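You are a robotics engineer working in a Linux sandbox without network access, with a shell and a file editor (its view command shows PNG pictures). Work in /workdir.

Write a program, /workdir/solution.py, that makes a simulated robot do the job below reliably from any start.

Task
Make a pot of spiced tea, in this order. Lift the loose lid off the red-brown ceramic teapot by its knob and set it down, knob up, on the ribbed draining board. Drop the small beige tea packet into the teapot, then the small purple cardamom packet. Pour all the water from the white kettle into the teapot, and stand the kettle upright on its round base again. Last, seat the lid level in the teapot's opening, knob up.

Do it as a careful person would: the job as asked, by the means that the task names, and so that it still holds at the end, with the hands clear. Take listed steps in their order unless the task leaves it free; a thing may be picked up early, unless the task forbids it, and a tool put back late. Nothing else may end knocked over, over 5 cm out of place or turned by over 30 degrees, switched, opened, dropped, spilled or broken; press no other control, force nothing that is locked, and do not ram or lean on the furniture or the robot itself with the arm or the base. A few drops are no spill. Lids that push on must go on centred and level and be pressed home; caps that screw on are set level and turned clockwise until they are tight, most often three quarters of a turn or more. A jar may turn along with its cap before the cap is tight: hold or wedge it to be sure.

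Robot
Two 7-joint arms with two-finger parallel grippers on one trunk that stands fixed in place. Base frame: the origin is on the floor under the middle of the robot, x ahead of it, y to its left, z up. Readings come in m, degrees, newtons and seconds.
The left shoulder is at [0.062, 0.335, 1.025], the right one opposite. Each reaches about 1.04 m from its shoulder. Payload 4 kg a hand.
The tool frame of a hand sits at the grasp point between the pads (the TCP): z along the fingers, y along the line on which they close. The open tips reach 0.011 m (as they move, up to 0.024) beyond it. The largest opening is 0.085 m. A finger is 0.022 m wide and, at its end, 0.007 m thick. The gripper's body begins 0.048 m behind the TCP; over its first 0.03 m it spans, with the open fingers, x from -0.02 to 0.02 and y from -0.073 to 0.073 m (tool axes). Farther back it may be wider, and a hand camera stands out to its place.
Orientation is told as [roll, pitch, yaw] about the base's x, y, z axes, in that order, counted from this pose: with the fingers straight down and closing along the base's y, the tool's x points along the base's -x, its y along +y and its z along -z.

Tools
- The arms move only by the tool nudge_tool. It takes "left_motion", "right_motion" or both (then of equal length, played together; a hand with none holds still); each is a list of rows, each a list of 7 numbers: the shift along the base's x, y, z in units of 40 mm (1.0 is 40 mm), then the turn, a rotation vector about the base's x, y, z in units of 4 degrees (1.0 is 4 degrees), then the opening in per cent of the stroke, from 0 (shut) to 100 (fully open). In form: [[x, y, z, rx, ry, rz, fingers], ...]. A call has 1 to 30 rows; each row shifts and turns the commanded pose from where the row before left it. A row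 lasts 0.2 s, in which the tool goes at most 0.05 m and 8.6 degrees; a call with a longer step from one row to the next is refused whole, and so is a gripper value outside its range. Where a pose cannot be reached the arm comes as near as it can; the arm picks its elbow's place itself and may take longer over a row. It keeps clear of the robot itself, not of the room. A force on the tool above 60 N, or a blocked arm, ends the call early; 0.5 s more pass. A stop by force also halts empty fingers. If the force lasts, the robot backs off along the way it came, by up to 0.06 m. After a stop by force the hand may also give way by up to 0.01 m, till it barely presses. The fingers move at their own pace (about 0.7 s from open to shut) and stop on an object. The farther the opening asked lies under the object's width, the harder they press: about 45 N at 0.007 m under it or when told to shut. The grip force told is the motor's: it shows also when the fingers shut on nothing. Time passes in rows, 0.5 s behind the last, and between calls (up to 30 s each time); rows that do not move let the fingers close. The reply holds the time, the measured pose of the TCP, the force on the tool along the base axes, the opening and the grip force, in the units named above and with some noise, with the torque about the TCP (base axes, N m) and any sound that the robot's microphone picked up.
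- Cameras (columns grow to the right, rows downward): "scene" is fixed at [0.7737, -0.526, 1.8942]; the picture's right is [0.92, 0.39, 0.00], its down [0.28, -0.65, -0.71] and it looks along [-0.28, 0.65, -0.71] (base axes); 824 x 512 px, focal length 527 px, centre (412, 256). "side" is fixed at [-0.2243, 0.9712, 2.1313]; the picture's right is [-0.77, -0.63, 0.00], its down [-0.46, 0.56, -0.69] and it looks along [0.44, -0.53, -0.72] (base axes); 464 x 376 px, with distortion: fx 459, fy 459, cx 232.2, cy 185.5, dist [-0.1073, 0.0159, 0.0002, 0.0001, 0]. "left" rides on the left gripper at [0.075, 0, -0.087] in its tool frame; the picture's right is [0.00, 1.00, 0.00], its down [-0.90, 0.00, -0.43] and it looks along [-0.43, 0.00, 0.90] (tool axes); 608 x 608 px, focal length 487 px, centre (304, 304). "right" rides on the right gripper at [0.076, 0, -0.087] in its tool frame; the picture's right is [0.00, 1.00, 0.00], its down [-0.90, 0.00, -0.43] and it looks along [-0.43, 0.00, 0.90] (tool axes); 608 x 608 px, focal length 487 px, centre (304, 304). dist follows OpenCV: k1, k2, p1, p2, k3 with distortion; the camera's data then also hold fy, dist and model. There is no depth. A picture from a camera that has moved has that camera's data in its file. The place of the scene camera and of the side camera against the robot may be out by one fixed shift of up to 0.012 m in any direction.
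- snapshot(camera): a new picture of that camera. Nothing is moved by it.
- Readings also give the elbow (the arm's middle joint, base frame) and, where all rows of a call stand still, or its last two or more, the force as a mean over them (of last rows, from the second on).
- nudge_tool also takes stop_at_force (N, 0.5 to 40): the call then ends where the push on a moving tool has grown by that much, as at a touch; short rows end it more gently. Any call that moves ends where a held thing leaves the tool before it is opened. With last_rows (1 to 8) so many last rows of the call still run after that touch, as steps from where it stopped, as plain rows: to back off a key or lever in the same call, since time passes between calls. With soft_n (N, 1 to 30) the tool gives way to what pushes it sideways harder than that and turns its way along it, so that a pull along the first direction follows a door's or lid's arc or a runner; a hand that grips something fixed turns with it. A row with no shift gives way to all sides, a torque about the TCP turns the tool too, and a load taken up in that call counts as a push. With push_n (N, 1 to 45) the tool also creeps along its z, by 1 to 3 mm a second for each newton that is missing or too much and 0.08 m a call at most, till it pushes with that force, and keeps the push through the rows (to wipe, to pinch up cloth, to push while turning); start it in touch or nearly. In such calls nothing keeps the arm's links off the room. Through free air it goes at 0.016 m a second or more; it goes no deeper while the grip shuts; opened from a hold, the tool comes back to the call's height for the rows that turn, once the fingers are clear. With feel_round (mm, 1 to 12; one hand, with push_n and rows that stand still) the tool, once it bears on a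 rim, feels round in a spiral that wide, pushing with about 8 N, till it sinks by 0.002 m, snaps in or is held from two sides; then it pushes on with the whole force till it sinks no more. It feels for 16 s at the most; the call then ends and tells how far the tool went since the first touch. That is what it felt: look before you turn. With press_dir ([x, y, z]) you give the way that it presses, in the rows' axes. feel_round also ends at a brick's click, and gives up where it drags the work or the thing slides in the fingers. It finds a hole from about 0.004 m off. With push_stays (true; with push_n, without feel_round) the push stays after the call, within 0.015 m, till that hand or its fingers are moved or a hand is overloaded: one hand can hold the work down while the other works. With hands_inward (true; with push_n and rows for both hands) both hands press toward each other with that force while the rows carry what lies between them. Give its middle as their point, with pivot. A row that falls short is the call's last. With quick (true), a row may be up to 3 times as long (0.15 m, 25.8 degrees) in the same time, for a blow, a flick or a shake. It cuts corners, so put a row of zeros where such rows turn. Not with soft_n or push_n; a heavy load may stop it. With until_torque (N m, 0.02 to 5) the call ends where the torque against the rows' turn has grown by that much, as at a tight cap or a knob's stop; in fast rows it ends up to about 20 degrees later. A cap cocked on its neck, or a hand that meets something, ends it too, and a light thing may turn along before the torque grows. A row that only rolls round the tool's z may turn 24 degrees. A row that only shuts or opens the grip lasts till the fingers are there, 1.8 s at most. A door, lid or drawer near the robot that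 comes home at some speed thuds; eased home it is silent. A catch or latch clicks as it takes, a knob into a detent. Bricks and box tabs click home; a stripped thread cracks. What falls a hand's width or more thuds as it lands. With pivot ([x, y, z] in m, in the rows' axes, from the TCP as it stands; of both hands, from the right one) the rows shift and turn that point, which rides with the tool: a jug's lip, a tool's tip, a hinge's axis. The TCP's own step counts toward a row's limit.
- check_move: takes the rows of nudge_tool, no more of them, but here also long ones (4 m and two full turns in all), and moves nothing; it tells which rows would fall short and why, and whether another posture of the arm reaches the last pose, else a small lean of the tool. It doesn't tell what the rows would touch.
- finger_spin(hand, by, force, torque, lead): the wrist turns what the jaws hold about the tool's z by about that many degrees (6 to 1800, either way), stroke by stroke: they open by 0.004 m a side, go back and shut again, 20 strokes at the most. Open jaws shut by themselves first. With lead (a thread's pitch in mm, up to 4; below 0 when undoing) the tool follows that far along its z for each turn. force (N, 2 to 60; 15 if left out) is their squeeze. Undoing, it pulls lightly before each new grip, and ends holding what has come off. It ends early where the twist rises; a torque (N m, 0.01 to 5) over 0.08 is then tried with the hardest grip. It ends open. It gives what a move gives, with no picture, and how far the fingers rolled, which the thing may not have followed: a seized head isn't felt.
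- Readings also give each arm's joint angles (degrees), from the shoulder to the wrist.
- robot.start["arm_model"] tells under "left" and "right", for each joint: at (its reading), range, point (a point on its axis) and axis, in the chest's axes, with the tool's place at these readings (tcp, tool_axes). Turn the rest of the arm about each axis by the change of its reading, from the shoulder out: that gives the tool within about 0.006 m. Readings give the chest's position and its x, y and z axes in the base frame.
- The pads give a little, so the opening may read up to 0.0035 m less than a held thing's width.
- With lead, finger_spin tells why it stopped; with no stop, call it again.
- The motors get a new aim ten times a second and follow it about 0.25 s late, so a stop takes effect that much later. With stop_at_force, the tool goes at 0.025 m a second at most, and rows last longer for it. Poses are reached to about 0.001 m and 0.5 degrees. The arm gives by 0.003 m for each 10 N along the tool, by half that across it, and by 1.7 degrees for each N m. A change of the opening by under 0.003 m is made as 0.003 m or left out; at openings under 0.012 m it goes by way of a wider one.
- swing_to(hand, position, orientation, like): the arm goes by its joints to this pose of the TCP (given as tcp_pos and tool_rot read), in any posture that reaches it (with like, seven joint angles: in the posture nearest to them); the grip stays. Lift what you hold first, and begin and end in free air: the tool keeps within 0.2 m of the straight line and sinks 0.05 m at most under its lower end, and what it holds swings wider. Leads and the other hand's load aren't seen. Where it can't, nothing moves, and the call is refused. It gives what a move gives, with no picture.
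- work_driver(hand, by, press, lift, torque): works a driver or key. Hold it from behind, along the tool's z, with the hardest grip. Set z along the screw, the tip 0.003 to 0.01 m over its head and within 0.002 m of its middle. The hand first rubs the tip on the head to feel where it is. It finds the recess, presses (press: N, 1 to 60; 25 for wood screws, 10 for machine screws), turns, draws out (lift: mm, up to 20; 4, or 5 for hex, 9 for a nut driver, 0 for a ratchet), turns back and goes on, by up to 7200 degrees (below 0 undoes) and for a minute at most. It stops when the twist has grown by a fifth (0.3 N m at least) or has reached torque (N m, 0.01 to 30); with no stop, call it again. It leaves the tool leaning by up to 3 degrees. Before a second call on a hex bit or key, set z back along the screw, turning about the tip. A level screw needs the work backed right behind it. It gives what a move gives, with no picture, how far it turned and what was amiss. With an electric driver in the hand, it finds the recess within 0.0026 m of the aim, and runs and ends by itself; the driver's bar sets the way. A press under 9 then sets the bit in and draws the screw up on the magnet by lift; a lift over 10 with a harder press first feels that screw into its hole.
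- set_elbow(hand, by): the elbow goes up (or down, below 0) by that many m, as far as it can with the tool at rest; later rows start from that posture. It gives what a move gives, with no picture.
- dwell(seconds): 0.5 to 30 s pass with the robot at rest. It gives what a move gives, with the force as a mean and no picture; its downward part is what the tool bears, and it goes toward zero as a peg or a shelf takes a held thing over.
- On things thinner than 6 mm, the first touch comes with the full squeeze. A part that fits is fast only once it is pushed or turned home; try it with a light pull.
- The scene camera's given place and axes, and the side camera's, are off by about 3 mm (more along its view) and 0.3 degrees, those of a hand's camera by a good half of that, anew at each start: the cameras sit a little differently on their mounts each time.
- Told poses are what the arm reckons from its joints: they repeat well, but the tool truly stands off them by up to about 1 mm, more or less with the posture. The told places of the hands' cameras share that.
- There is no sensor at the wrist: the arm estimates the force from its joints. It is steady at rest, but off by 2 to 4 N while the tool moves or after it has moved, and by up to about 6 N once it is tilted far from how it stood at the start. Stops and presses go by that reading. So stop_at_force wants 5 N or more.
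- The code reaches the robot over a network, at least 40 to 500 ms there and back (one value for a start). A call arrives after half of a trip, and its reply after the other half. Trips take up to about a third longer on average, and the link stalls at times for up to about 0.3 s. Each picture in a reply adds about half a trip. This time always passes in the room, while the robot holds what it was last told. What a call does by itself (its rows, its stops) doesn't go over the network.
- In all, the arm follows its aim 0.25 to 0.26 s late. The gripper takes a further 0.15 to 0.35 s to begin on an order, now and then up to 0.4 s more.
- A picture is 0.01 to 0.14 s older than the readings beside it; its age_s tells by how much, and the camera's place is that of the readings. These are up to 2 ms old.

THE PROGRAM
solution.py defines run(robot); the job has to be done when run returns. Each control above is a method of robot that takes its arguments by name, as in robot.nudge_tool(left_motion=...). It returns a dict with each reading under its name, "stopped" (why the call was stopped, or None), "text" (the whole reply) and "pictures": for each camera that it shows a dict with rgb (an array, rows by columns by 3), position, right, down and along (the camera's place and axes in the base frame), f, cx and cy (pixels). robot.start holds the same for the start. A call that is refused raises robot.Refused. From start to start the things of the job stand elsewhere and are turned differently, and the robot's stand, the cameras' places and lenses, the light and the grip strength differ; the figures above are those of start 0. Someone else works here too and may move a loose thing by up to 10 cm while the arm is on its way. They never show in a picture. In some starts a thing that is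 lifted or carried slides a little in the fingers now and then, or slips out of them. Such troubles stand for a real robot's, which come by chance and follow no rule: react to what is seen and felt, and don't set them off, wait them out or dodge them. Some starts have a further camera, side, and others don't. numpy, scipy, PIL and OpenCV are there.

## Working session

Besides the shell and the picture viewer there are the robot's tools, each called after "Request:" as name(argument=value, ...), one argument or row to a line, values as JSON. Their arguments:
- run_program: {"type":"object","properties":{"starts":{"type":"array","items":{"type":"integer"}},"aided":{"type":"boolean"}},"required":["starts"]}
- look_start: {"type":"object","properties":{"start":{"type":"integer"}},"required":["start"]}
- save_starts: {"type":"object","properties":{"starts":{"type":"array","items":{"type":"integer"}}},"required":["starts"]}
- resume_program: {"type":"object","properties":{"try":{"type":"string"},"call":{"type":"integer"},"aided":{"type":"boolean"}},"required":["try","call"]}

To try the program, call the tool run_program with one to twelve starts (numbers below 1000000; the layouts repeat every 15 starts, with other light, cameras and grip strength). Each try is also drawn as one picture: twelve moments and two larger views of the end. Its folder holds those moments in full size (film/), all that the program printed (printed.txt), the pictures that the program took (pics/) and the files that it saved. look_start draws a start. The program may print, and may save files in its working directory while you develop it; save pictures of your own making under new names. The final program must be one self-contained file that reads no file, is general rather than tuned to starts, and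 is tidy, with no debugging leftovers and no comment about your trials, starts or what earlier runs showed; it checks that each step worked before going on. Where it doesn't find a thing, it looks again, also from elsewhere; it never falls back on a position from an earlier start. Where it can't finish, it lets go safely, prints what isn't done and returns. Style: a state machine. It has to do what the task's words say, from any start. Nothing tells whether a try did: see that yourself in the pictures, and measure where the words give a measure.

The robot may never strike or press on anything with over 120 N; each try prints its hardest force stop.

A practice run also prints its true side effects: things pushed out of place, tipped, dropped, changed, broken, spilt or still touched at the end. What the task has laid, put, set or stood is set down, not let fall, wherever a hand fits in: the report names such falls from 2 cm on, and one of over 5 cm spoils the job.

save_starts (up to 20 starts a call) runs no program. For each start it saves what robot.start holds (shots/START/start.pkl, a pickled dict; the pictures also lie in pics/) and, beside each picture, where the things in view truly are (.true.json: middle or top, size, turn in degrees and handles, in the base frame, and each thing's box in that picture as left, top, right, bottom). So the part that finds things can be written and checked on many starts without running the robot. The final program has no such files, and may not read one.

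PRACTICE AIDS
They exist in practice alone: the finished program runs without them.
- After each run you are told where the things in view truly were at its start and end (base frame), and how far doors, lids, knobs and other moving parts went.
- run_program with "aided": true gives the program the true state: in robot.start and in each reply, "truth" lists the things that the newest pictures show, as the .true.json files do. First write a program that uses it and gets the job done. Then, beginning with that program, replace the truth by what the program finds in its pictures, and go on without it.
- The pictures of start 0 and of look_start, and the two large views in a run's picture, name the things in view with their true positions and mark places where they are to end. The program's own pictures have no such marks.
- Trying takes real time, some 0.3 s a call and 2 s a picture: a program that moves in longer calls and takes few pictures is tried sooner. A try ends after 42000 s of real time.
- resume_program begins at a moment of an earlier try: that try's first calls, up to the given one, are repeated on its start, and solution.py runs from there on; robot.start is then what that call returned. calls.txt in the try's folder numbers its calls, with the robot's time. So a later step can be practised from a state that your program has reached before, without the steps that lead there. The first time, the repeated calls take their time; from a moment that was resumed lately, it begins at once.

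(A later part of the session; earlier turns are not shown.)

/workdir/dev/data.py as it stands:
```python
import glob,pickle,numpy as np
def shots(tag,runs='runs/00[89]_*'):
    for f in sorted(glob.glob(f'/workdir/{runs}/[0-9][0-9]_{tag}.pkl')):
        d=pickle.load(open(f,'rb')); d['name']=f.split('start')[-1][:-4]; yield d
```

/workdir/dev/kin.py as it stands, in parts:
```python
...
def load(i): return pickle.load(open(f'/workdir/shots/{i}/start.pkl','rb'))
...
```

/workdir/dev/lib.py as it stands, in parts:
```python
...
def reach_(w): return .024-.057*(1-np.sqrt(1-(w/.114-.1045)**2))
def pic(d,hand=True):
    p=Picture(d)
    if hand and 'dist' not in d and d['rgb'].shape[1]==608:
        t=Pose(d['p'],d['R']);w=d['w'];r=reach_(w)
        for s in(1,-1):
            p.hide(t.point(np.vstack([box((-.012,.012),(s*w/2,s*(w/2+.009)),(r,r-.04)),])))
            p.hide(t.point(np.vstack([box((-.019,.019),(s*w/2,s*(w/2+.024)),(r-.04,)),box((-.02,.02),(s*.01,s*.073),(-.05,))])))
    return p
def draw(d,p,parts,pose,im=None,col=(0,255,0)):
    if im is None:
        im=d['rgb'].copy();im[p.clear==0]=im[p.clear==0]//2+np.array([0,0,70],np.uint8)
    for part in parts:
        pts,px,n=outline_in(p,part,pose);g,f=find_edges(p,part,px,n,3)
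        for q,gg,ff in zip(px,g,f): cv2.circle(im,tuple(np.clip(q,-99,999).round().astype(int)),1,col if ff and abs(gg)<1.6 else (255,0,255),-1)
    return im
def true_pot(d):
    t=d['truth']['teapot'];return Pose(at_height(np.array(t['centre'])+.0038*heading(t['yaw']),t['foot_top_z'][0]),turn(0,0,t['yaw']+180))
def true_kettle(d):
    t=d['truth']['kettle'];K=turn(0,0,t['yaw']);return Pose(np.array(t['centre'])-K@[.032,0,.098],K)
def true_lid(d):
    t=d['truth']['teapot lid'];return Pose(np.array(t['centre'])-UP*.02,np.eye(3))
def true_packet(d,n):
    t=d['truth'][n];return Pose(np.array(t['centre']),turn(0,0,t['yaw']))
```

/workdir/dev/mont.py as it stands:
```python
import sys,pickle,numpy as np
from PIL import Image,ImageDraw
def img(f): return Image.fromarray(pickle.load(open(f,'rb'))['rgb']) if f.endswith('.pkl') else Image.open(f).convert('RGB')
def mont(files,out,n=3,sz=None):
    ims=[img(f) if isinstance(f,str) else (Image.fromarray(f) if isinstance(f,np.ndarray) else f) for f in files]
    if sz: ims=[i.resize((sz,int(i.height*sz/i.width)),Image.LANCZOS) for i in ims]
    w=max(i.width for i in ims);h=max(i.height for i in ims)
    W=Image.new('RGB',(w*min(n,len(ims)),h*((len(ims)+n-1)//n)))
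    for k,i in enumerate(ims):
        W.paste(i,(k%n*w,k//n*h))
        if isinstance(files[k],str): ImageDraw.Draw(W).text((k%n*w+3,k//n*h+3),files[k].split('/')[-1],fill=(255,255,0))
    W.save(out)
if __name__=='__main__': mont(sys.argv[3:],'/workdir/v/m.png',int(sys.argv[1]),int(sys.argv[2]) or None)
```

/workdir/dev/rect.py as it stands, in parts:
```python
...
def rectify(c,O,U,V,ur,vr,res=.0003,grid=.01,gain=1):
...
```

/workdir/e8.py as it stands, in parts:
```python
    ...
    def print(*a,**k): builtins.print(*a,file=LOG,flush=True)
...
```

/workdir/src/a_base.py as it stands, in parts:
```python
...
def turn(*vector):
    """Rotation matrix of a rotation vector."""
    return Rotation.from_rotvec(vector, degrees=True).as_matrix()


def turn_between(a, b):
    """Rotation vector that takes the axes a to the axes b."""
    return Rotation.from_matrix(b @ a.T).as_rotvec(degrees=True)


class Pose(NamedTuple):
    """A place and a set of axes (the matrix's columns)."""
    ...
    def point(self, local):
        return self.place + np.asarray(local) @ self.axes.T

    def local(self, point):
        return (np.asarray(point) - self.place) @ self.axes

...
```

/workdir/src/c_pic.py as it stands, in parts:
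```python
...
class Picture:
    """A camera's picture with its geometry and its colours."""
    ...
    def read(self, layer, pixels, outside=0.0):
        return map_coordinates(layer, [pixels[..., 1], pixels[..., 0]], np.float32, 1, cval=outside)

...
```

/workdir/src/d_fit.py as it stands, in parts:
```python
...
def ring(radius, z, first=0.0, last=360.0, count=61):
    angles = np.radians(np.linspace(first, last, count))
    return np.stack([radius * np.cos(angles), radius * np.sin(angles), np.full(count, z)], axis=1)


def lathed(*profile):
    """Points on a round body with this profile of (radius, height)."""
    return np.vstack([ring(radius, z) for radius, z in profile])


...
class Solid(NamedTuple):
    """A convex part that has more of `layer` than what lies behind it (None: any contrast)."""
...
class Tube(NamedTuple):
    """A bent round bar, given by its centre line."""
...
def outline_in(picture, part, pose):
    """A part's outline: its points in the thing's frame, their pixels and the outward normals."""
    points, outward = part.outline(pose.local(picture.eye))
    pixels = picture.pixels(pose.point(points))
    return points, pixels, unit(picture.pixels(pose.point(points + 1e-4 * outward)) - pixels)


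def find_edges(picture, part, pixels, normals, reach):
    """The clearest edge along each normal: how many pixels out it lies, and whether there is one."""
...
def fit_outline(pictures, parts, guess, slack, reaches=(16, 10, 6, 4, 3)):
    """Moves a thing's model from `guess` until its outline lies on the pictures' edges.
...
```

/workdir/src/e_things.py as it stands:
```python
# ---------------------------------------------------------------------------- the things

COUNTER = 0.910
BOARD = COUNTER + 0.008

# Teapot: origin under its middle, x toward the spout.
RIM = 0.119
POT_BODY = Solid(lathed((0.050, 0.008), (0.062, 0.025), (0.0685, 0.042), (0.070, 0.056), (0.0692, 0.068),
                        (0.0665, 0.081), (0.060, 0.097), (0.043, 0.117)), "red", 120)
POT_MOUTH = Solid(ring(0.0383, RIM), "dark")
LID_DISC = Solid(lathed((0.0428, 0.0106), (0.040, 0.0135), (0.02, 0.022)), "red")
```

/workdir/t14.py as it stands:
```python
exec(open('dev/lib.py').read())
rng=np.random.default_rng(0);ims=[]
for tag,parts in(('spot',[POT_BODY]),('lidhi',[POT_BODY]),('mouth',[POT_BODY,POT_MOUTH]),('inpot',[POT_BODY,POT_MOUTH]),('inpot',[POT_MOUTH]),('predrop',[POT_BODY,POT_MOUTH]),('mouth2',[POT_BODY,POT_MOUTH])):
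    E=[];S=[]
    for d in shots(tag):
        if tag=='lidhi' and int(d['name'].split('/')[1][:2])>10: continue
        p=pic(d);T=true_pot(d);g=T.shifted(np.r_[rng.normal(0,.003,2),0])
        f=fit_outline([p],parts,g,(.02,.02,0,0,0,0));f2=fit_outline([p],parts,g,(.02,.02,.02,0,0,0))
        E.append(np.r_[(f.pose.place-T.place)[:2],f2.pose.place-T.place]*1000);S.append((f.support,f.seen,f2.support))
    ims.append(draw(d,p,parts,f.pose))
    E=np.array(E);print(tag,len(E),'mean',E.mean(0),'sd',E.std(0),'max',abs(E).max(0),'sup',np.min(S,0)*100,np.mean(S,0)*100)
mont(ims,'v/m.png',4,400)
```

View /workdir/v/m.png

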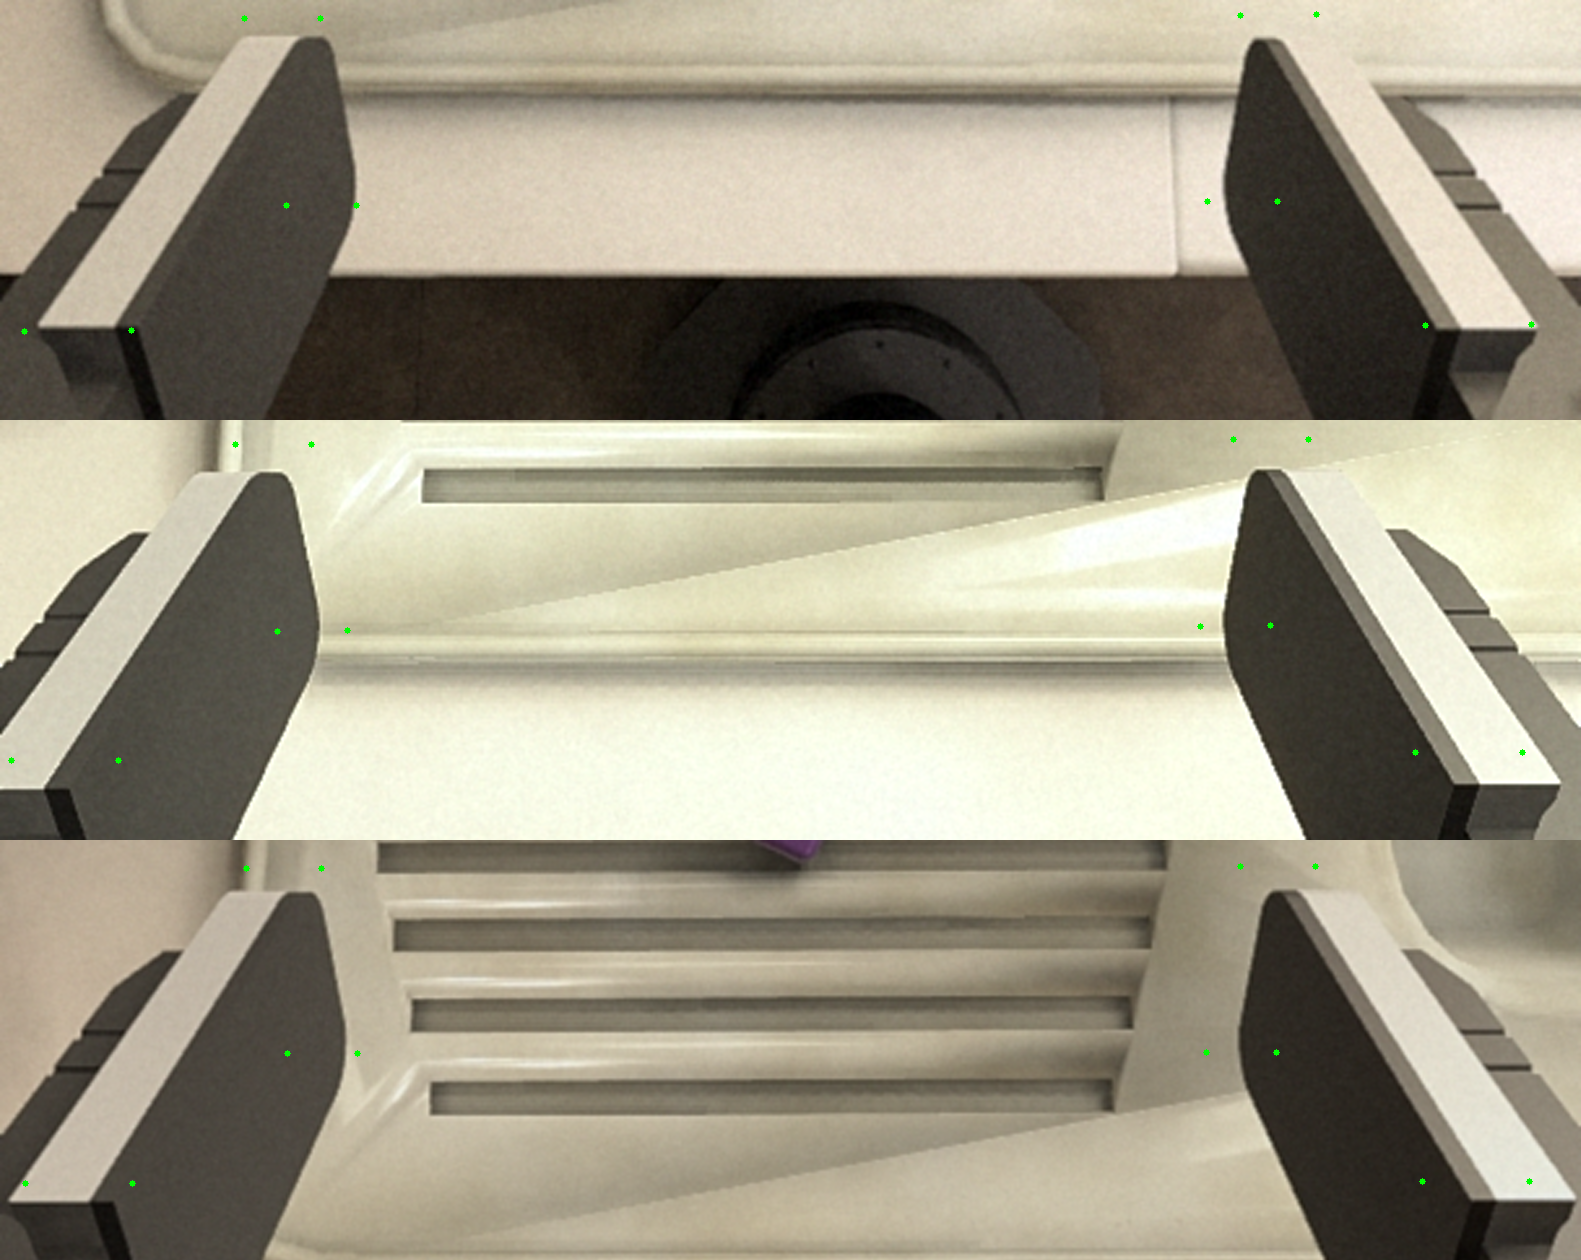

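```bash
cd /workdir; cat >> dev/lib.py <<'E'
def pads(w):
    r=reach_(w)
    return [Solid(np.array([(sx*x,s*w/2,r-z) for sx in(1,-1) for x,z in((.0108,.0375),(.0108,.004),(.0095,.0013),(.007,0))]),'dark',60) for s in(1,-1)]
def calib(d):
    p=Picture(d);t=Pose(d['p'],d['R'])
    f=fit_outline([p],pads(d['w']),t,(.003,.003,.003,0,0,0),(24,16,10,6,4,3))
    return -t.local(f.pose.place),f
_c={}
def cpic(d,hand=True):
    s=d['name'].split('/')[0]
    if s not in _c:
        for e in shots('sboard'): _c[e['name'].split('/')[0]]=calib(e)[0]
    d=dict(d);d['position']=np.array(d['position'])+d['R']@_c[s];return pic(d,hand)
E
cat > t15.py <<'E'
exec(open('dev/lib.py').read())
R={}
for tag in('spot','sboard','inpot','k0'):
  for d in shots(tag):
    c,f=calib(d);R.setdefault(d['name'].split('/')[0],[]).append(f"{c*1000} {f.support:.2f}")
for k,v in R.items():print(k,*v)
E
python3 t15.py; sed -i 's/p=pic(d)/p=cpic(d)/' t14.py; python3 t14.py
```

```text
1 [-2.4  0.6  0.7] 0.52 [-1.5  0.1  1.2] 0.53 [-3.3  0.7  2.4] 0.56 [-2.8  0.4  1.9] 0.55 [-3.6 -0.7  1.7] 0.50
6 [-2.8  0.9  6.3] 0.59 [-2.6  0.3  6.1] 0.53 [-4.5  1.2  0.7] 0.33 [-5.   1.9  5.9] 0.52 [-5.   1.1  6.1] 0.51
20 [-2.2 -0.5  4.8] 0.58 [-2.3 -1.   5.5] 0.63 [-4.2  0.1  5. ] 0.50 [-4.5  0.3  4.6] 0.52 [-4.2 -0.5  4.3] 0.50
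21 [ 0.1 -1.8 -0.3] 0.56 [ 0.2 -2.1  0.1] 0.68
22 [-1.7 -0.2  0.2] 0.44 [-1.7  0.   0.7] 0.62 [-3.2 -1.  -0.1] 0.48 [-3.7 -1.2 -0. ] 0.51 [-4.2  0.   0.2] 0.49
23 [-1.5 -0.   4.6] 0.58 [-2.9  1.1  3.4] 0.66 [-2.9 -0.5  4. ] 0.51 [-3.1 -0.7  4.6] 0.50 [-4.9  0.3  4.2] 0.50
24 [-0.9 -1.3  5.1] 0.60 [-1.2 -1.2  5.2] 0.63 [-1.2 -0.5  5.1] 0.77 [-1.  -0.8  5.1] 0.77 [-3.5 -1.4  5.1] 0.51
25 [-1.4 -1.8 -0. ] 0.53 [ 0.4 -1.5  0. ] 0.66
26 [-0.3  0.9  4.1] 0.55 [-1.3  0.7  3.5] 0.57
27 [-1.3 -0.1 -0.5] 0.58 [-2.4  0.6 -1.4] 0.65 [-3.2  0.4 -0.3] 0.50 [-2.7  0.6 -0.7] 0.50 [-3.1 -0.1 -0.7] 0.50
spot 10 mean [ 0.7 -0.2  1.2 -0.3 -1.8] sd [0.6 1.3 0.7 1.3 1.3] max [1.8 2.  2.8 2.6 3.7] sup [ 55.  100.   64.2] [ 72.  100.   75.8]
lidhi 10 mean [-1.2 -0.1 -1.  -0.1  1.7] sd [0.6 0.9 0.6 0.9 0.7] max [1.9 1.7 1.7 1.5 3.2] sup [ 49.2 100.   65. ] [ 67.8 100.   75.9]
mouth 14 mean [ 0.5  1.4  0.3  1.2 -2.9] sd [1.3 2.2 1.2 2.1 1.2] max [2.5 9.  2.4 8.1 4.5] sup [33.  92.  35.5] [54.7 95.1 62.8]
inpot 14 mean [ 0.6  0.4  0.4  0.8 -3.4] sd [1.6 1.2 1.3 1.  1.2] max [2.8 2.2 2.8 2.  5.2] sup [37.  61.5 81.8] [54.5 89.6 89.1]
inpot 14 mean [ 0.7 -0.   0.4  0.3 -3.2] sd [1.6 1.2 1.2 1.1 2.9] max [3.  2.3 2.5 2.2 6. ] sup [41.2 63.7 66.2] [59.5 90.5 92.8]
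predrop 14 mean [ 0.2 -0.8  0.4 -3.2  2.5] sd [1.6 1.5 1.3 1.9 1.9] max [2.7 2.9 2.8 4.8 5. ] sup [31.5 71.5 27.4] [38.7 72.2 46.9]
mouth2 4 mean [-0.3 -0.  -1.2  0.1 -3.4] sd [0.8 0.9 0.5 0.5 0.7] max [1.1 1.2 1.7 0.7 4.1] sup [54.3 68.5 80.1] [58.1 69.5 83.7]
```

```bash
cd /workdir; cat > t16.py <<'E'
exec(open('dev/lib.py').read())
from rect import rectify
ims=[]
for d in list(shots('sboard'))[:6]:
    t=Pose(d['p'],d['R']);w=d['w']
    for s in(1,-1):
        ims.append(rectify(d,t.point([0,s*w/2,0]),t.axes[:,2],t.axes[:,0],(-.035,.017),(-.017,.017),res=.00013,grid=.005,gain=1.6))
mont(ims,'v/m.png',4)
E
python3 t16.py
```

```text
(no output)
```

View /workdir/v/m.png

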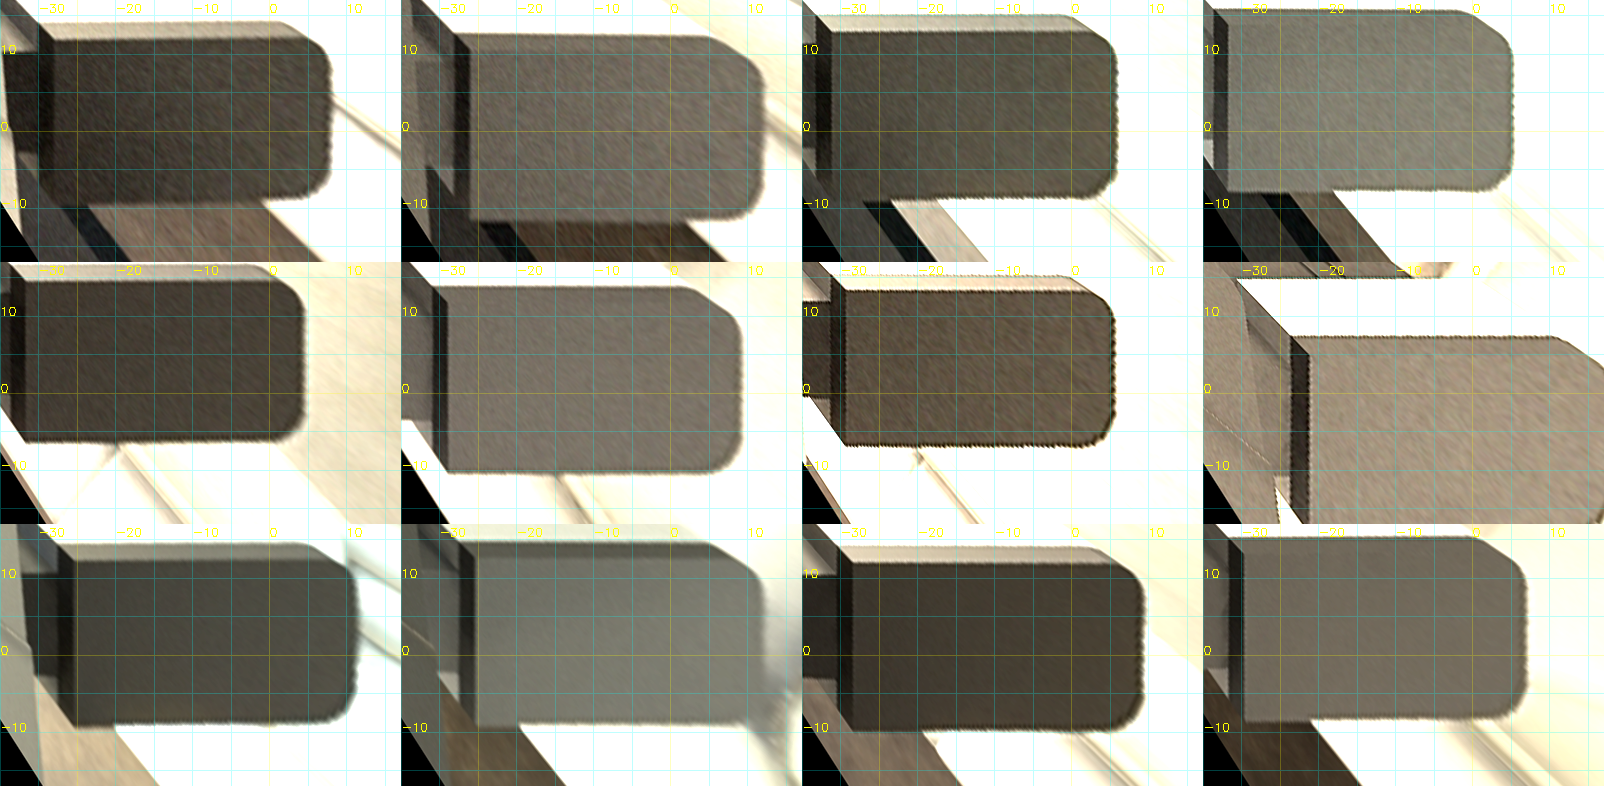

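```bash
cd /workdir; python3 - <<'E'
s=open('dev/lib.py').read()
a=s.index('def pads');b=s.index('def calib')
s=s[:a]+'''PD=[0,.0013,.0068,.0375,.0045,.011,0]
def pads(w):
    dr,t,T,L,c,X,dy=PD
    r=reach_(w)+dr;w=w+dy;out=[]
    for s in(1,-1):
        face=[(X,L)]+[(X-c+c*np.cos(a),c-c*np.sin(a)) for a in np.radians([0,22,45,68,90])]
        out.append(Solid(np.array([(sx*x,s*(w/2+y),r-z) for sx in(1,-1) for x,z in face for y in(0,t)]),'dark',60))
        out.append(Solid(box((X,),(s*(w/2+t),s*(w/2+T)),(r-L,r-c/2)),'light',50))
    return out
'''+s[b:]
open('dev/lib.py','w').write(s)
E
cat > t17.py <<'E'
exec(open('dev/lib.py').read())
D=[(Picture(d),Pose(d['p'],d['R']),d['w'],d) for tag in('sboard','spot','inpot') for d in shots(tag)][:28]
G=[fit_outline([p],pads(w),t,(.003,.003,.003,0,0,0),(24,16,10,6,4,3)).pose for p,t,w,d in D]
def score():
    s=0
    for (p,t,w,d),g in zip(D,G):
        f=fit_outline([p],pads(w),g,(.003,.003,.003,0,0,0),(5,3))
        for part in pads(w):
            pts,px,n=outline_in(p,part,f.pose);gg,ff=find_edges(p,part,px,n,3);s+=(ff/(1+(gg/.7)**2)).sum()
    return s/len(D)
best=score();print(best)
for st in(.0003,.00015):
  for rep in range(2):
    for i in(1,2,3,4,5):
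        for sg in(1,-1):
            while True:
                PD[i]+=sg*st;s=score()
                if s>best: best=s
                else: PD[i]-=sg*st;break
  print(best,np.array(PD)*1e4)
R={}
for p,t,w,d in D:
    c,f=calib(d);R.setdefault(d['name'].split('/')[0],[]).append(f"{c*1000} {f.support:.2f}")
for k,v in R.items():print(k,*v)
mont([cv2.resize(draw(d,p,pads(w),calib(d)[1].pose)[360:560],None,fx=2,fy=2) for p,t,w,d in D[2:4]],'v/m.png',1)
E
time python3 t17.py
```

```text
143.4164533179914
169.50157439094465 [  0.  16.  68. 372.  51. 107.   0.]
170.5747136322641 [  0.   16.   68.  370.5  48.  107.    0. ]
1 [-0.4 -0.6  0.5] 0.82 [-1.3 -0.1  0.1] 0.82 [-1.2  0.7  0.6] 0.86 [-0.6  0.4  0.2] 0.86
6 [-2.6  0.2  5. ] 0.89 [-2.9  1.   4.7] 0.91 [-2.4  1.2  4.1] 0.86 [-2.9  1.9  4.3] 0.86
20 [-2.4 -1.   3.9] 0.99 [-2.2 -0.5  3.2] 0.92 [-2.1  0.1  3.4] 0.88 [-2.3  0.3  3. ] 0.89
21 [ 1.5 -2.8 -1. ] 0.95 [ 1.4 -2.5 -1.1] 0.94
22 [-1.6 -0.  -1.1] 0.90 [-1.3 -0.5 -1.1] 0.83 [-1.  -1.  -1.9] 0.96 [-1.6 -1.2 -1.8] 0.95
23 [-1.8  0.4  2.5] 0.97 [-1.6 -0.   2.9] 0.92
24 [-1.2 -1.2  3.6] 0.93 [-0.9 -1.3  3.5] 0.90
25 [ 0.4 -1.6 -1.7] 0.92 [ 0.9 -1.9 -1.8] 0.90
26 [-1.3  0.6  2.8] 0.93 [-0.4  0.9  2.5] 0.90
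27 [-1.3 -0.  -2.4] 0.97 [-1.4 -0.1 -2.3] 0.93
real	0m13.356s
user	0m13.077s
sys	0m0.476s
```

```bash
cd /workdir; python3 - <<'E'
s=open('dev/lib.py').read()
s=s.replace('PD=[0,.0013,.0068,.0375,.0045,.011,0]','PD=[0,.0016,.0068,.037,.0048,.0107,0]')
open('dev/lib.py','w').write(s)
open('dev/data.py','w').write('''import glob,pickle,os,numpy as np
from scipy.spatial.transform import Rotation as Rot
_m={}
def _ax(d): return np.array([d['right'],d['down'],d['along']]).T
def mount(run):
    if run not in _m:
        D=[d for d in (pickle.load(open(f,'rb')) for f in glob.glob(run+'/[0-9][0-9]_*.pkl')) if d['rgb'].shape[1]==608]
        _m[run]=np.mean([(np.array(d['position'])-d['p'])@d['R'] for d in D],0),Rot.from_matrix([d['R'].T@_ax(d) for d in D]).mean().as_matrix()
    return _m[run]
def shots(tag,runs='runs/00[89]_*'):
    for f in sorted(glob.glob(f'/workdir/{runs}/[0-9][0-9]_{tag}.pkl')):
        d=pickle.load(open(f,'rb')); d['name']=f.split('start')[-1][:-4]
        if d['rgb'].shape[1]==608:
            c,R=mount(os.path.dirname(f));d['R']=Rot.from_matrix(_ax(d)@R.T).as_matrix();d['p']=np.array(d['position'])-d['R']@c
        yield d
''')
E
cat >> src/e_things.py <<'E'


def packet_shape(colour):
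    corners = [(x * 0.025, y * 0.0255) for x in (-1, 1) for y in (-1, 1)]
    corners += [(x * 0.0215, y * 0.029) for x in (-1, 1) for y in (-1, 1)]
    return Solid(np.array([(x, y, z) for x, y in corners for z in (-0.005, 0.005)]), colour)
E
cat > t18.py <<'E'
exec(open('dev/lib.py').read())
import data
print({k[-2:]:v[0]*1000 for k,v in data._m.items()})
def pk(d):
    n='assam packet' if int(d['name'].split('/')[1][:2])<12 else 'cardamom packet'
    return true_packet(d,n),[packet_shape('beige' if n[0]=='a' else 'purple')]
ims=[]
for tag,fn in(('spot',lambda d:(true_pot(d),[POT_BODY])),('lidhi',lambda d:(true_pot(d),[POT_BODY]) if int(d['name'].split('/')[1][:2])<9 else None),('inpot',lambda d:(true_pot(d),[POT_MOUTH])),('inpot',lambda d:(true_pot(d),[POT_BODY])),('lidset',lambda d:(true_lid(d),[LID_DISC])),('pkhi',pk),('pklo',pk)):
    E=[];E0=[];S=[]
    for d in shots(tag):
        if fn(d) is None: continue
        T,parts=fn(d)
        for P,EE in((pic,E0),(cpic,E)):
            p=P(d);f=fit_outline([p],parts,T,(.02,.02,.02,0,0,5 if tag[:2]=='pk' else 0));EE.append((f.pose.place-T.place)@p.axes*1000)
        S.append(f.support)
    ims.append(draw(d,p,parts,f.pose))
    print(tag,len(E),'raw',np.mean(E0,0),np.std(E0,0),'cal',np.mean(E,0),np.std(E,0),'sup %.2f %.2f'%(min(S),np.mean(S)))
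print({k[-2:]:v[0]*1000 for k,v in data._m.items()})
mont(ims[-3:],'v/m.png',3)
E
python3 t18.py
```

```text
{}
spot 10 raw [ 1.3 -1.3  1.3] [2.5 1.1 6.5] cal [ 0.9 -1.1  2.7] [1.8 1.1 6.7] sup 0.64 0.77
lidhi 10 raw [ 0.4  1.3 -4. ] [1.5 1.  2.8] cal [ 0.   1.5 -2.5] [0.8 0.5 0.6] sup 0.65 0.76
inpot 14 raw [-0.3 -1.1  1. ] [1.3 1.1 2.9] cal [-0.3 -0.5  3.1] [0.8 0.5 0.8] sup 0.98 0.99
inpot 14 raw [-0.3 -0.3 -0.3] [1.4 1.1 3.1] cal [-0.3  0.3  1.8] [1.  0.5 1. ] sup 0.88 0.92
lidset 10 raw [ 0.4  0.1 -0.7] [1.4 0.9 2.6] cal [0.1 0.3 0.7] [0.6 0.4 0.6] sup 0.95 0.99
pkhi 14 raw [-0.5 -0.6  0.6] [1.1 1.  7.1] cal [-0.5 -0.   2.7] [0.7 0.7 6.5] sup 0.71 0.89
pklo 14 raw [-0.4 -0.5  1.2] [1. 1. 4.] cal [-0.4  0.1  3.3] [0.6 0.5 3.1] sup 0.71 0.89
{'t1': array([ 75.5,   0.3, -88.1]), 't6': array([ 75.3,   0.2, -88. ]), '20': array([ 75.7,   0.1, -87.9]), '21': array([ 74.7,   0.5, -88.5]), '22': array([ 75.2,  -0.2, -88. ]), '23': array([ 75.1,  -0.3, -88.2]), '24': array([ 75.5,   0.3, -88.1]), '25': array([ 76. ,   0.1, -88. ]), '26': array([ 75.4,  -0.7, -88.5]), '27': array([ 75.5,  -0. , -87.7])}
```

View /workdir/v/m.png

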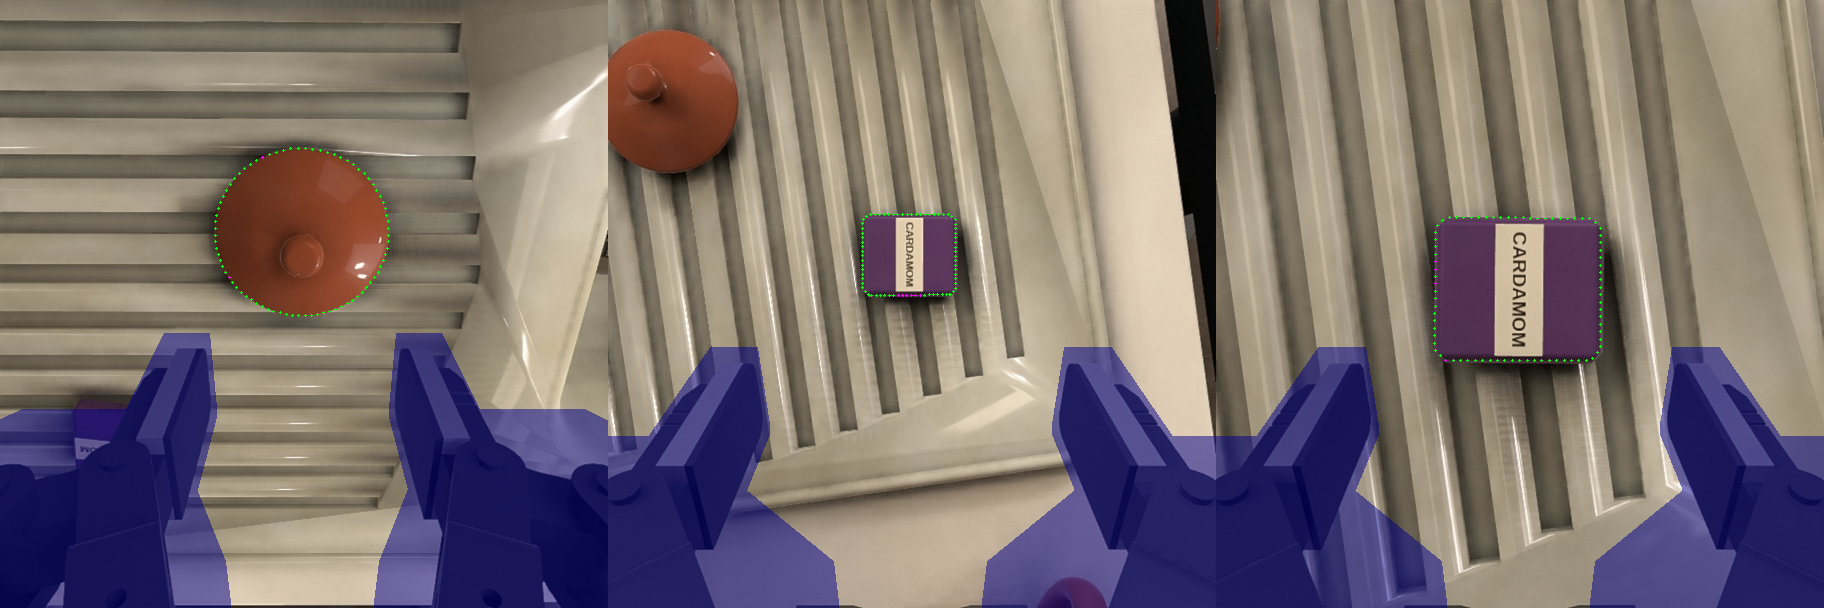

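```bash
cd /workdir; sed -i 's/PD=\[0,/PD=[-.0013,/' dev/lib.py; cat > src/e_things.py <<'E'
# ---------------------------------------------------------------------------- the things

COUNTER = 0.910
BOARD = COUNTER + 0.008

# Teapot: origin under its middle, x toward the spout.
RIM = 0.119
POT_BODY = Solid(lathed((0.050, 0.008), (0.062, 0.025), (0.0685, 0.042), (0.070, 0.056), (0.0692, 0.068),
                        (0.0665, 0.081), (0.060, 0.097), (0.043, 0.117)), "red", 120)
POT_MOUTH = Solid(ring(0.038, RIM), "dark")
POT_SPOUT = np.array([[0.082, 0, 0.062], [0.100, 0, 0.080], [0.112, 0, 0.097], [0.125, 0, 0.112]])
POT_HANDLE = np.array([[-0.085, 0, 0.097], [-0.100, 0, 0.095], [-0.112, 0, 0.083], [-0.116, 0, 0.065]])

# Lid: origin under the middle of the flange that goes into the teapot.
LID_FLANGE = 0.010
LID_DISC = Solid(lathed((0.043, 0.0106), (0.040, 0.0135), (0.020, 0.022)), "red")
LID_RIM = Solid(ring(0.043, 0.0106), None)
LID_KNOB = Solid(lathed((0.008, 0.031), (0.010, 0.035), (0.008, 0.039)), None, 30)

# Packets: origin in the middle, x along the short side.
PACKET_SIDES = (0.050, 0.058)
PACKET_THICKNESS = 0.014
PACKET = np.vstack([box((-0.025, 0.025), (-0.0255, 0.0255), (-0.005, 0.005)),
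                    box((-0.0215, 0.0215), (-0.029, 0.029), (-0.005, 0.005))])

# Kettle: origin under its middle, x toward the handle.
KETTLE_SEAT = COUNTER + 0.016
KETTLE_LIP = np.array([-0.081, 0.0, 0.194])
KETTLE_BODY = Solid(lathed((0.078, 0.002), (0.058, 0.197), (0.057, 0.202), (0.035, 0.208)), None, 120)
KETTLE_HANDLE = Tube(np.array([[0.064, 0, 0.180], [0.098, 0, 0.183], [0.115, 0, 0.174], [0.122, 0, 0.155],
                               [0.126, 0, 0.070], [0.119, 0, 0.050], [0.085, 0, 0.038]]), 0.0115, None)
KETTLE_GAUGE = Solid(np.vstack([ring(0.0748, 0.031, -113, -92, 4), ring(0.0633, 0.144, -113, -92, 4)]), "dark", 60)
KETTLE_SWITCH = Solid(box((0.098, 0.123), (-0.011, 0.011), (0.020, 0.025)) @ turn(0, 0, -60).T, "dark", 24)
KETTLE = (KETTLE_BODY, KETTLE_HANDLE, KETTLE_GAUGE, KETTLE_SWITCH)


E
cat > t19.py <<'E'
exec(open('dev/lib.py').read())
ims=[]
for tag in('k0','k1','kpre','knear'):
    d=list(shots(tag))[2];p=cpic(d);T=true_kettle(d)
    im=draw(d,p,KETTLE,T);ims.append(im if tag!='k0' else cv2.resize(im[130:480,130:480],(608,608),interpolation=cv2.INTER_CUBIC))
for tag in('kclosed','kdone'):
    d=list(shots(tag))[2];p=cpic(d);T=true_kettle(d)
    ims.append(draw(d,p,KETTLE,T))
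mont(ims,'v/m.png',3)
E
python3 t19.py
```

```text
(no output)
```

View /workdir/v/m.png

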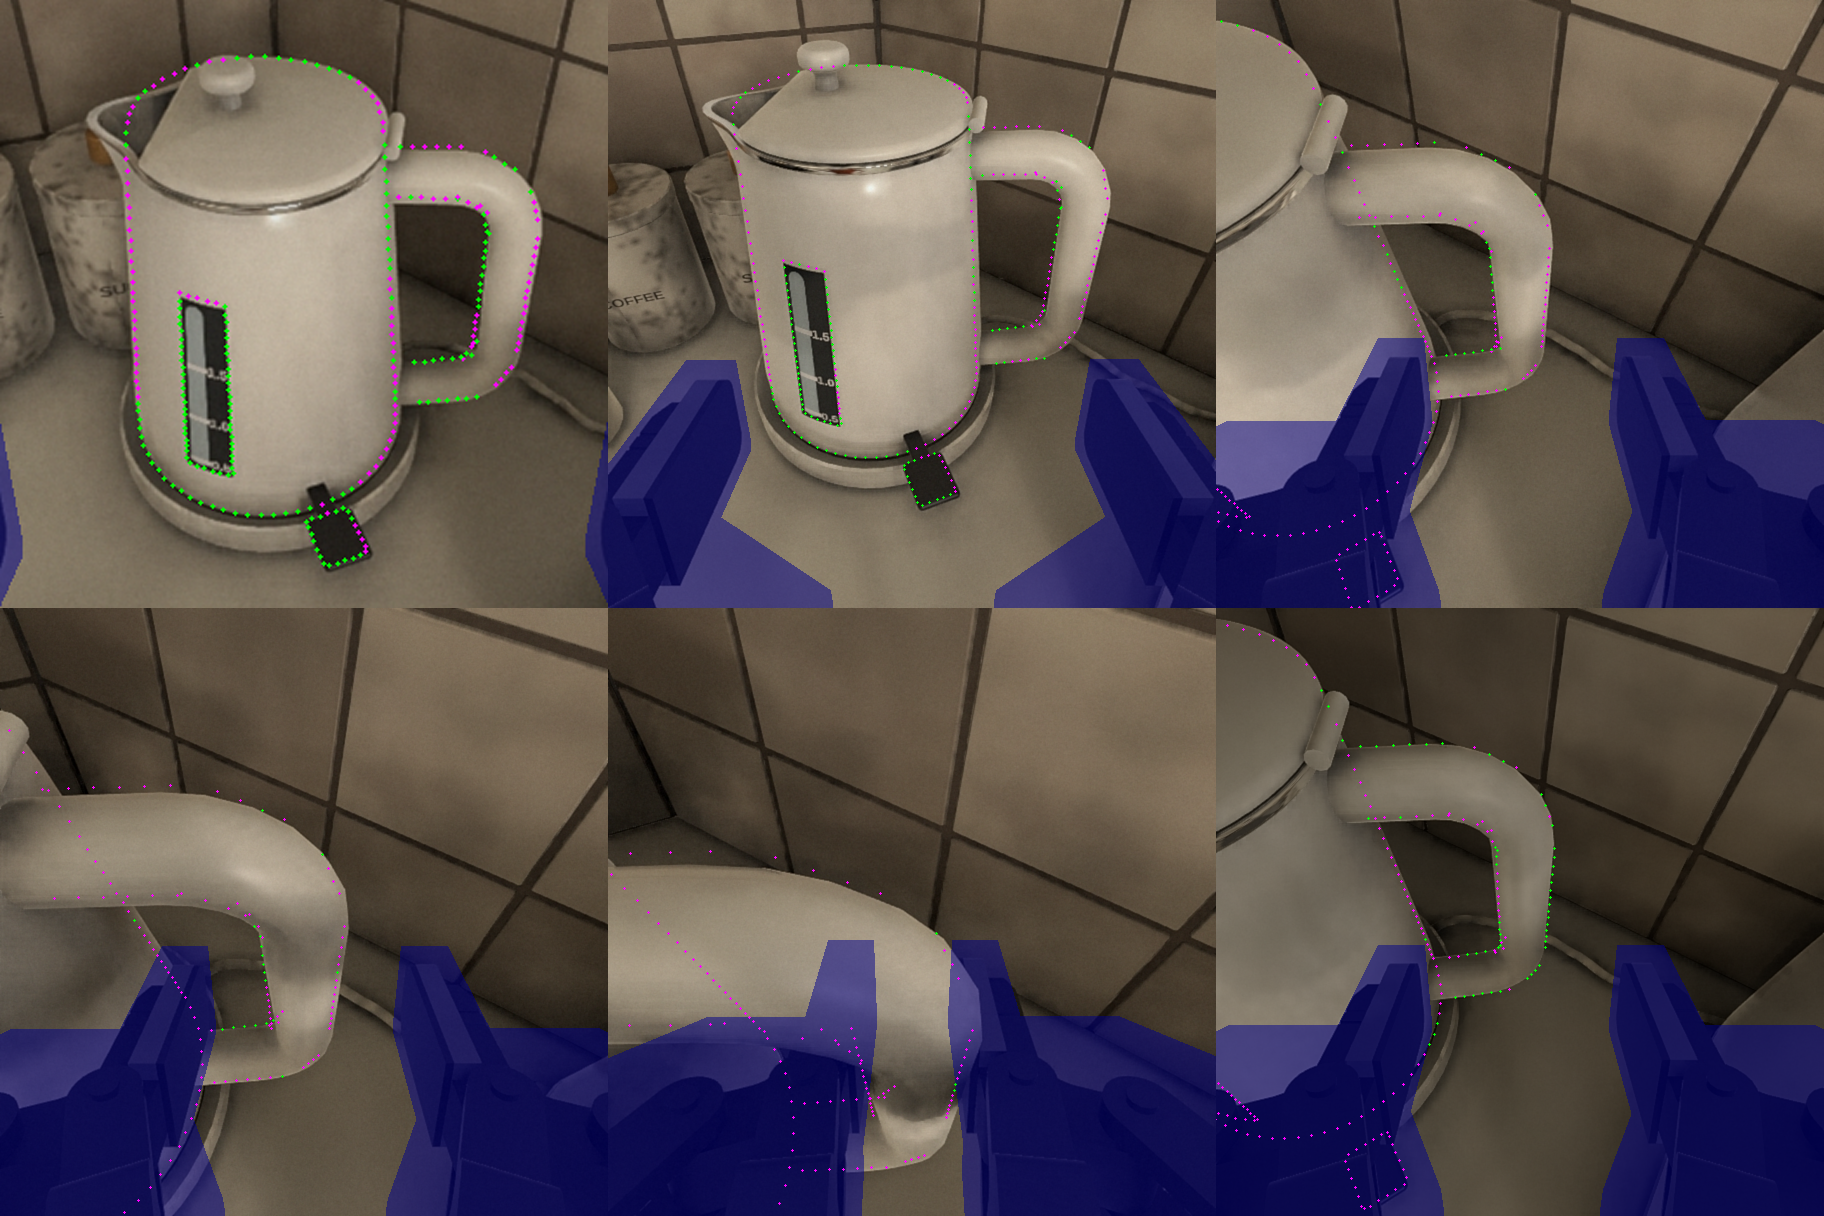

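```bash
cd /workdir; cat > t20.py <<'E'
exec(open('dev/lib.py').read())
S={}
for tag in('k0','k1','kpre','knear'):
    for d in shots(tag): S.setdefault(d['name'].split('/')[0],[]).append((cpic(d),true_kettle(d),d))
def body(v): return Solid(lathed((v[0],v[1]),(v[2],v[3]),(v[4],v[5]),(v[6],v[7])),None,120)
def handle(v): return Tube(np.array([[v[i],0,v[i+1]] for i in range(1,len(v),2)]),v[0],None,50)
def gauge(v): return Solid(np.vstack([ring(v[0],v[1],v[4]*1e3,v[5]*1e3,4),ring(v[2],v[3],v[6]*1e3,v[7]*1e3,4)]),'dark',60)
def switch(v): return Solid(box((v[0],v[1]),(v[2],v[3]),(v[4],v[5]))@turn(0,0,-60).T,'dark',24)
F=[body,handle,gauge,switch]
V=[[.079,.002,.079-.02,.197,.057,.202,.035,.208],[.0115,.066,.179,.085,.181,.098,.181,.109,.178,.117,.170,.1215,.158,.124,.12,.1265,.072,.124,.058,.117,.048,.104,.043,.085,.037],[.0748,.031,.0633,.144,-.113,-.092,-.113,-.092],[.098,.123,-.011,.011,.02,.025]]
def parts(): return [f(v) for f,v in zip(F,V)]
def sc(part,P,s):
    t=0
    for k,L in S.items():
        for p,T,d in L:
            pts,px,n=outline_in(p,part,P[k]);g,f=find_edges(p,part,px,n,5);t+=(f/(1+(g/s)**2)).sum()
    return t
for rnd,(st,s) in enumerate(((.001,2.5),(.0005,1.5),(.0005,1),(.00025,1))):
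    if rnd==0: P={k:L[0][1] for k,L in S.items()}
    else:
        fits={k:fit_outline([l[0] for l in L],parts(),L[0][1],(.005,.005,.002,0,0,3)) for k,L in S.items()};P={k:f.pose for k,f in fits.items()}
        print([f'{S[k][0][1].local(f.pose.place)*1000} {turn_between(S[k][0][1].axes,f.pose.axes)[2]:.1f} {f.support:.2f}' for k,f in fits.items()])
    for j in range(4):
        best=sc(F[j](V[j]),P,s)
        for i in range(len(V[j])):
            if j==1 and i in(1,len(V[j])-2): continue
            for sg in(1,-1):
                for _ in range(4):
                    V[j][i]+=sg*st;x=sc(F[j](V[j]),P,s)
                    if x>best+.5: best=x
                    else: V[j][i]-=sg*st;break
for v in V: print((np.array(v)*1000))
L=S['20'];mont([draw(d,p,parts(),P['20']) for p,T,d in L[1:]],'v/m.png',3)
E
time python3 t20.py
```

```text
['[0.1 0.3 0. ] -0.0 0.75', '[-0.1 -0.5 -0.3] 0.1 0.74', '[ 0.4  0.4 -0.1] -0.1 0.76', '[ 0.9 -0.3  0.4] 0.0 0.70', '[-1.9  0.   2. ] 0.1 0.77', '[-1.2  0.8  0.5] -0.1 0.77', '[-0.3  0.1 -0.2] -0.1 0.75']
['[0.1 0.1 0.2] -0.1 0.78', '[-0.1 -0.6 -0.1] 0.1 0.85', '[0.3 0.2 0.1] 0.0 0.84', '[ 1.  -0.2  0.5] -0.0 0.78', '[-1.9 -0.2  2.2] 0.1 0.86', '[-1.1  0.6  0.9] -0.2 0.85', '[-0.3  0.1  0.1] -0.1 0.85']
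['[0.2 0.1 0.2] -0.1 0.78', '[-0.  -0.7 -0.1] 0.1 0.86', '[0.4 0.1 0.1] -0.0 0.86', '[ 1.1 -0.2  0.5] -0.1 0.80', '[-1.8 -0.2  2.2] 0.1 0.85', '[-1.   0.5  0.8] -0.2 0.85', '[-0.2  0.   0.1] -0.1 0.85']
[ 80.8   5.5  60.  200.2  58.  202.   34.5 209. ]
[ 12.   66.  177.5  87.  179.5  96.5 180.2 106.8 177.5 116.5 169.5 122.2 158.  125.  114.5 127.   73.2 124.   59.3 116.5  48.5 105.   43.   85.   37.5]
[  76.8   33.    65.5  143.2 -112.5  -92.5 -111.5  -92. ]
[ 99.  123.5 -12.   12.   20.2  25. ]
real	0m10.051s
user	0m9.796s
sys	0m0.444s
```

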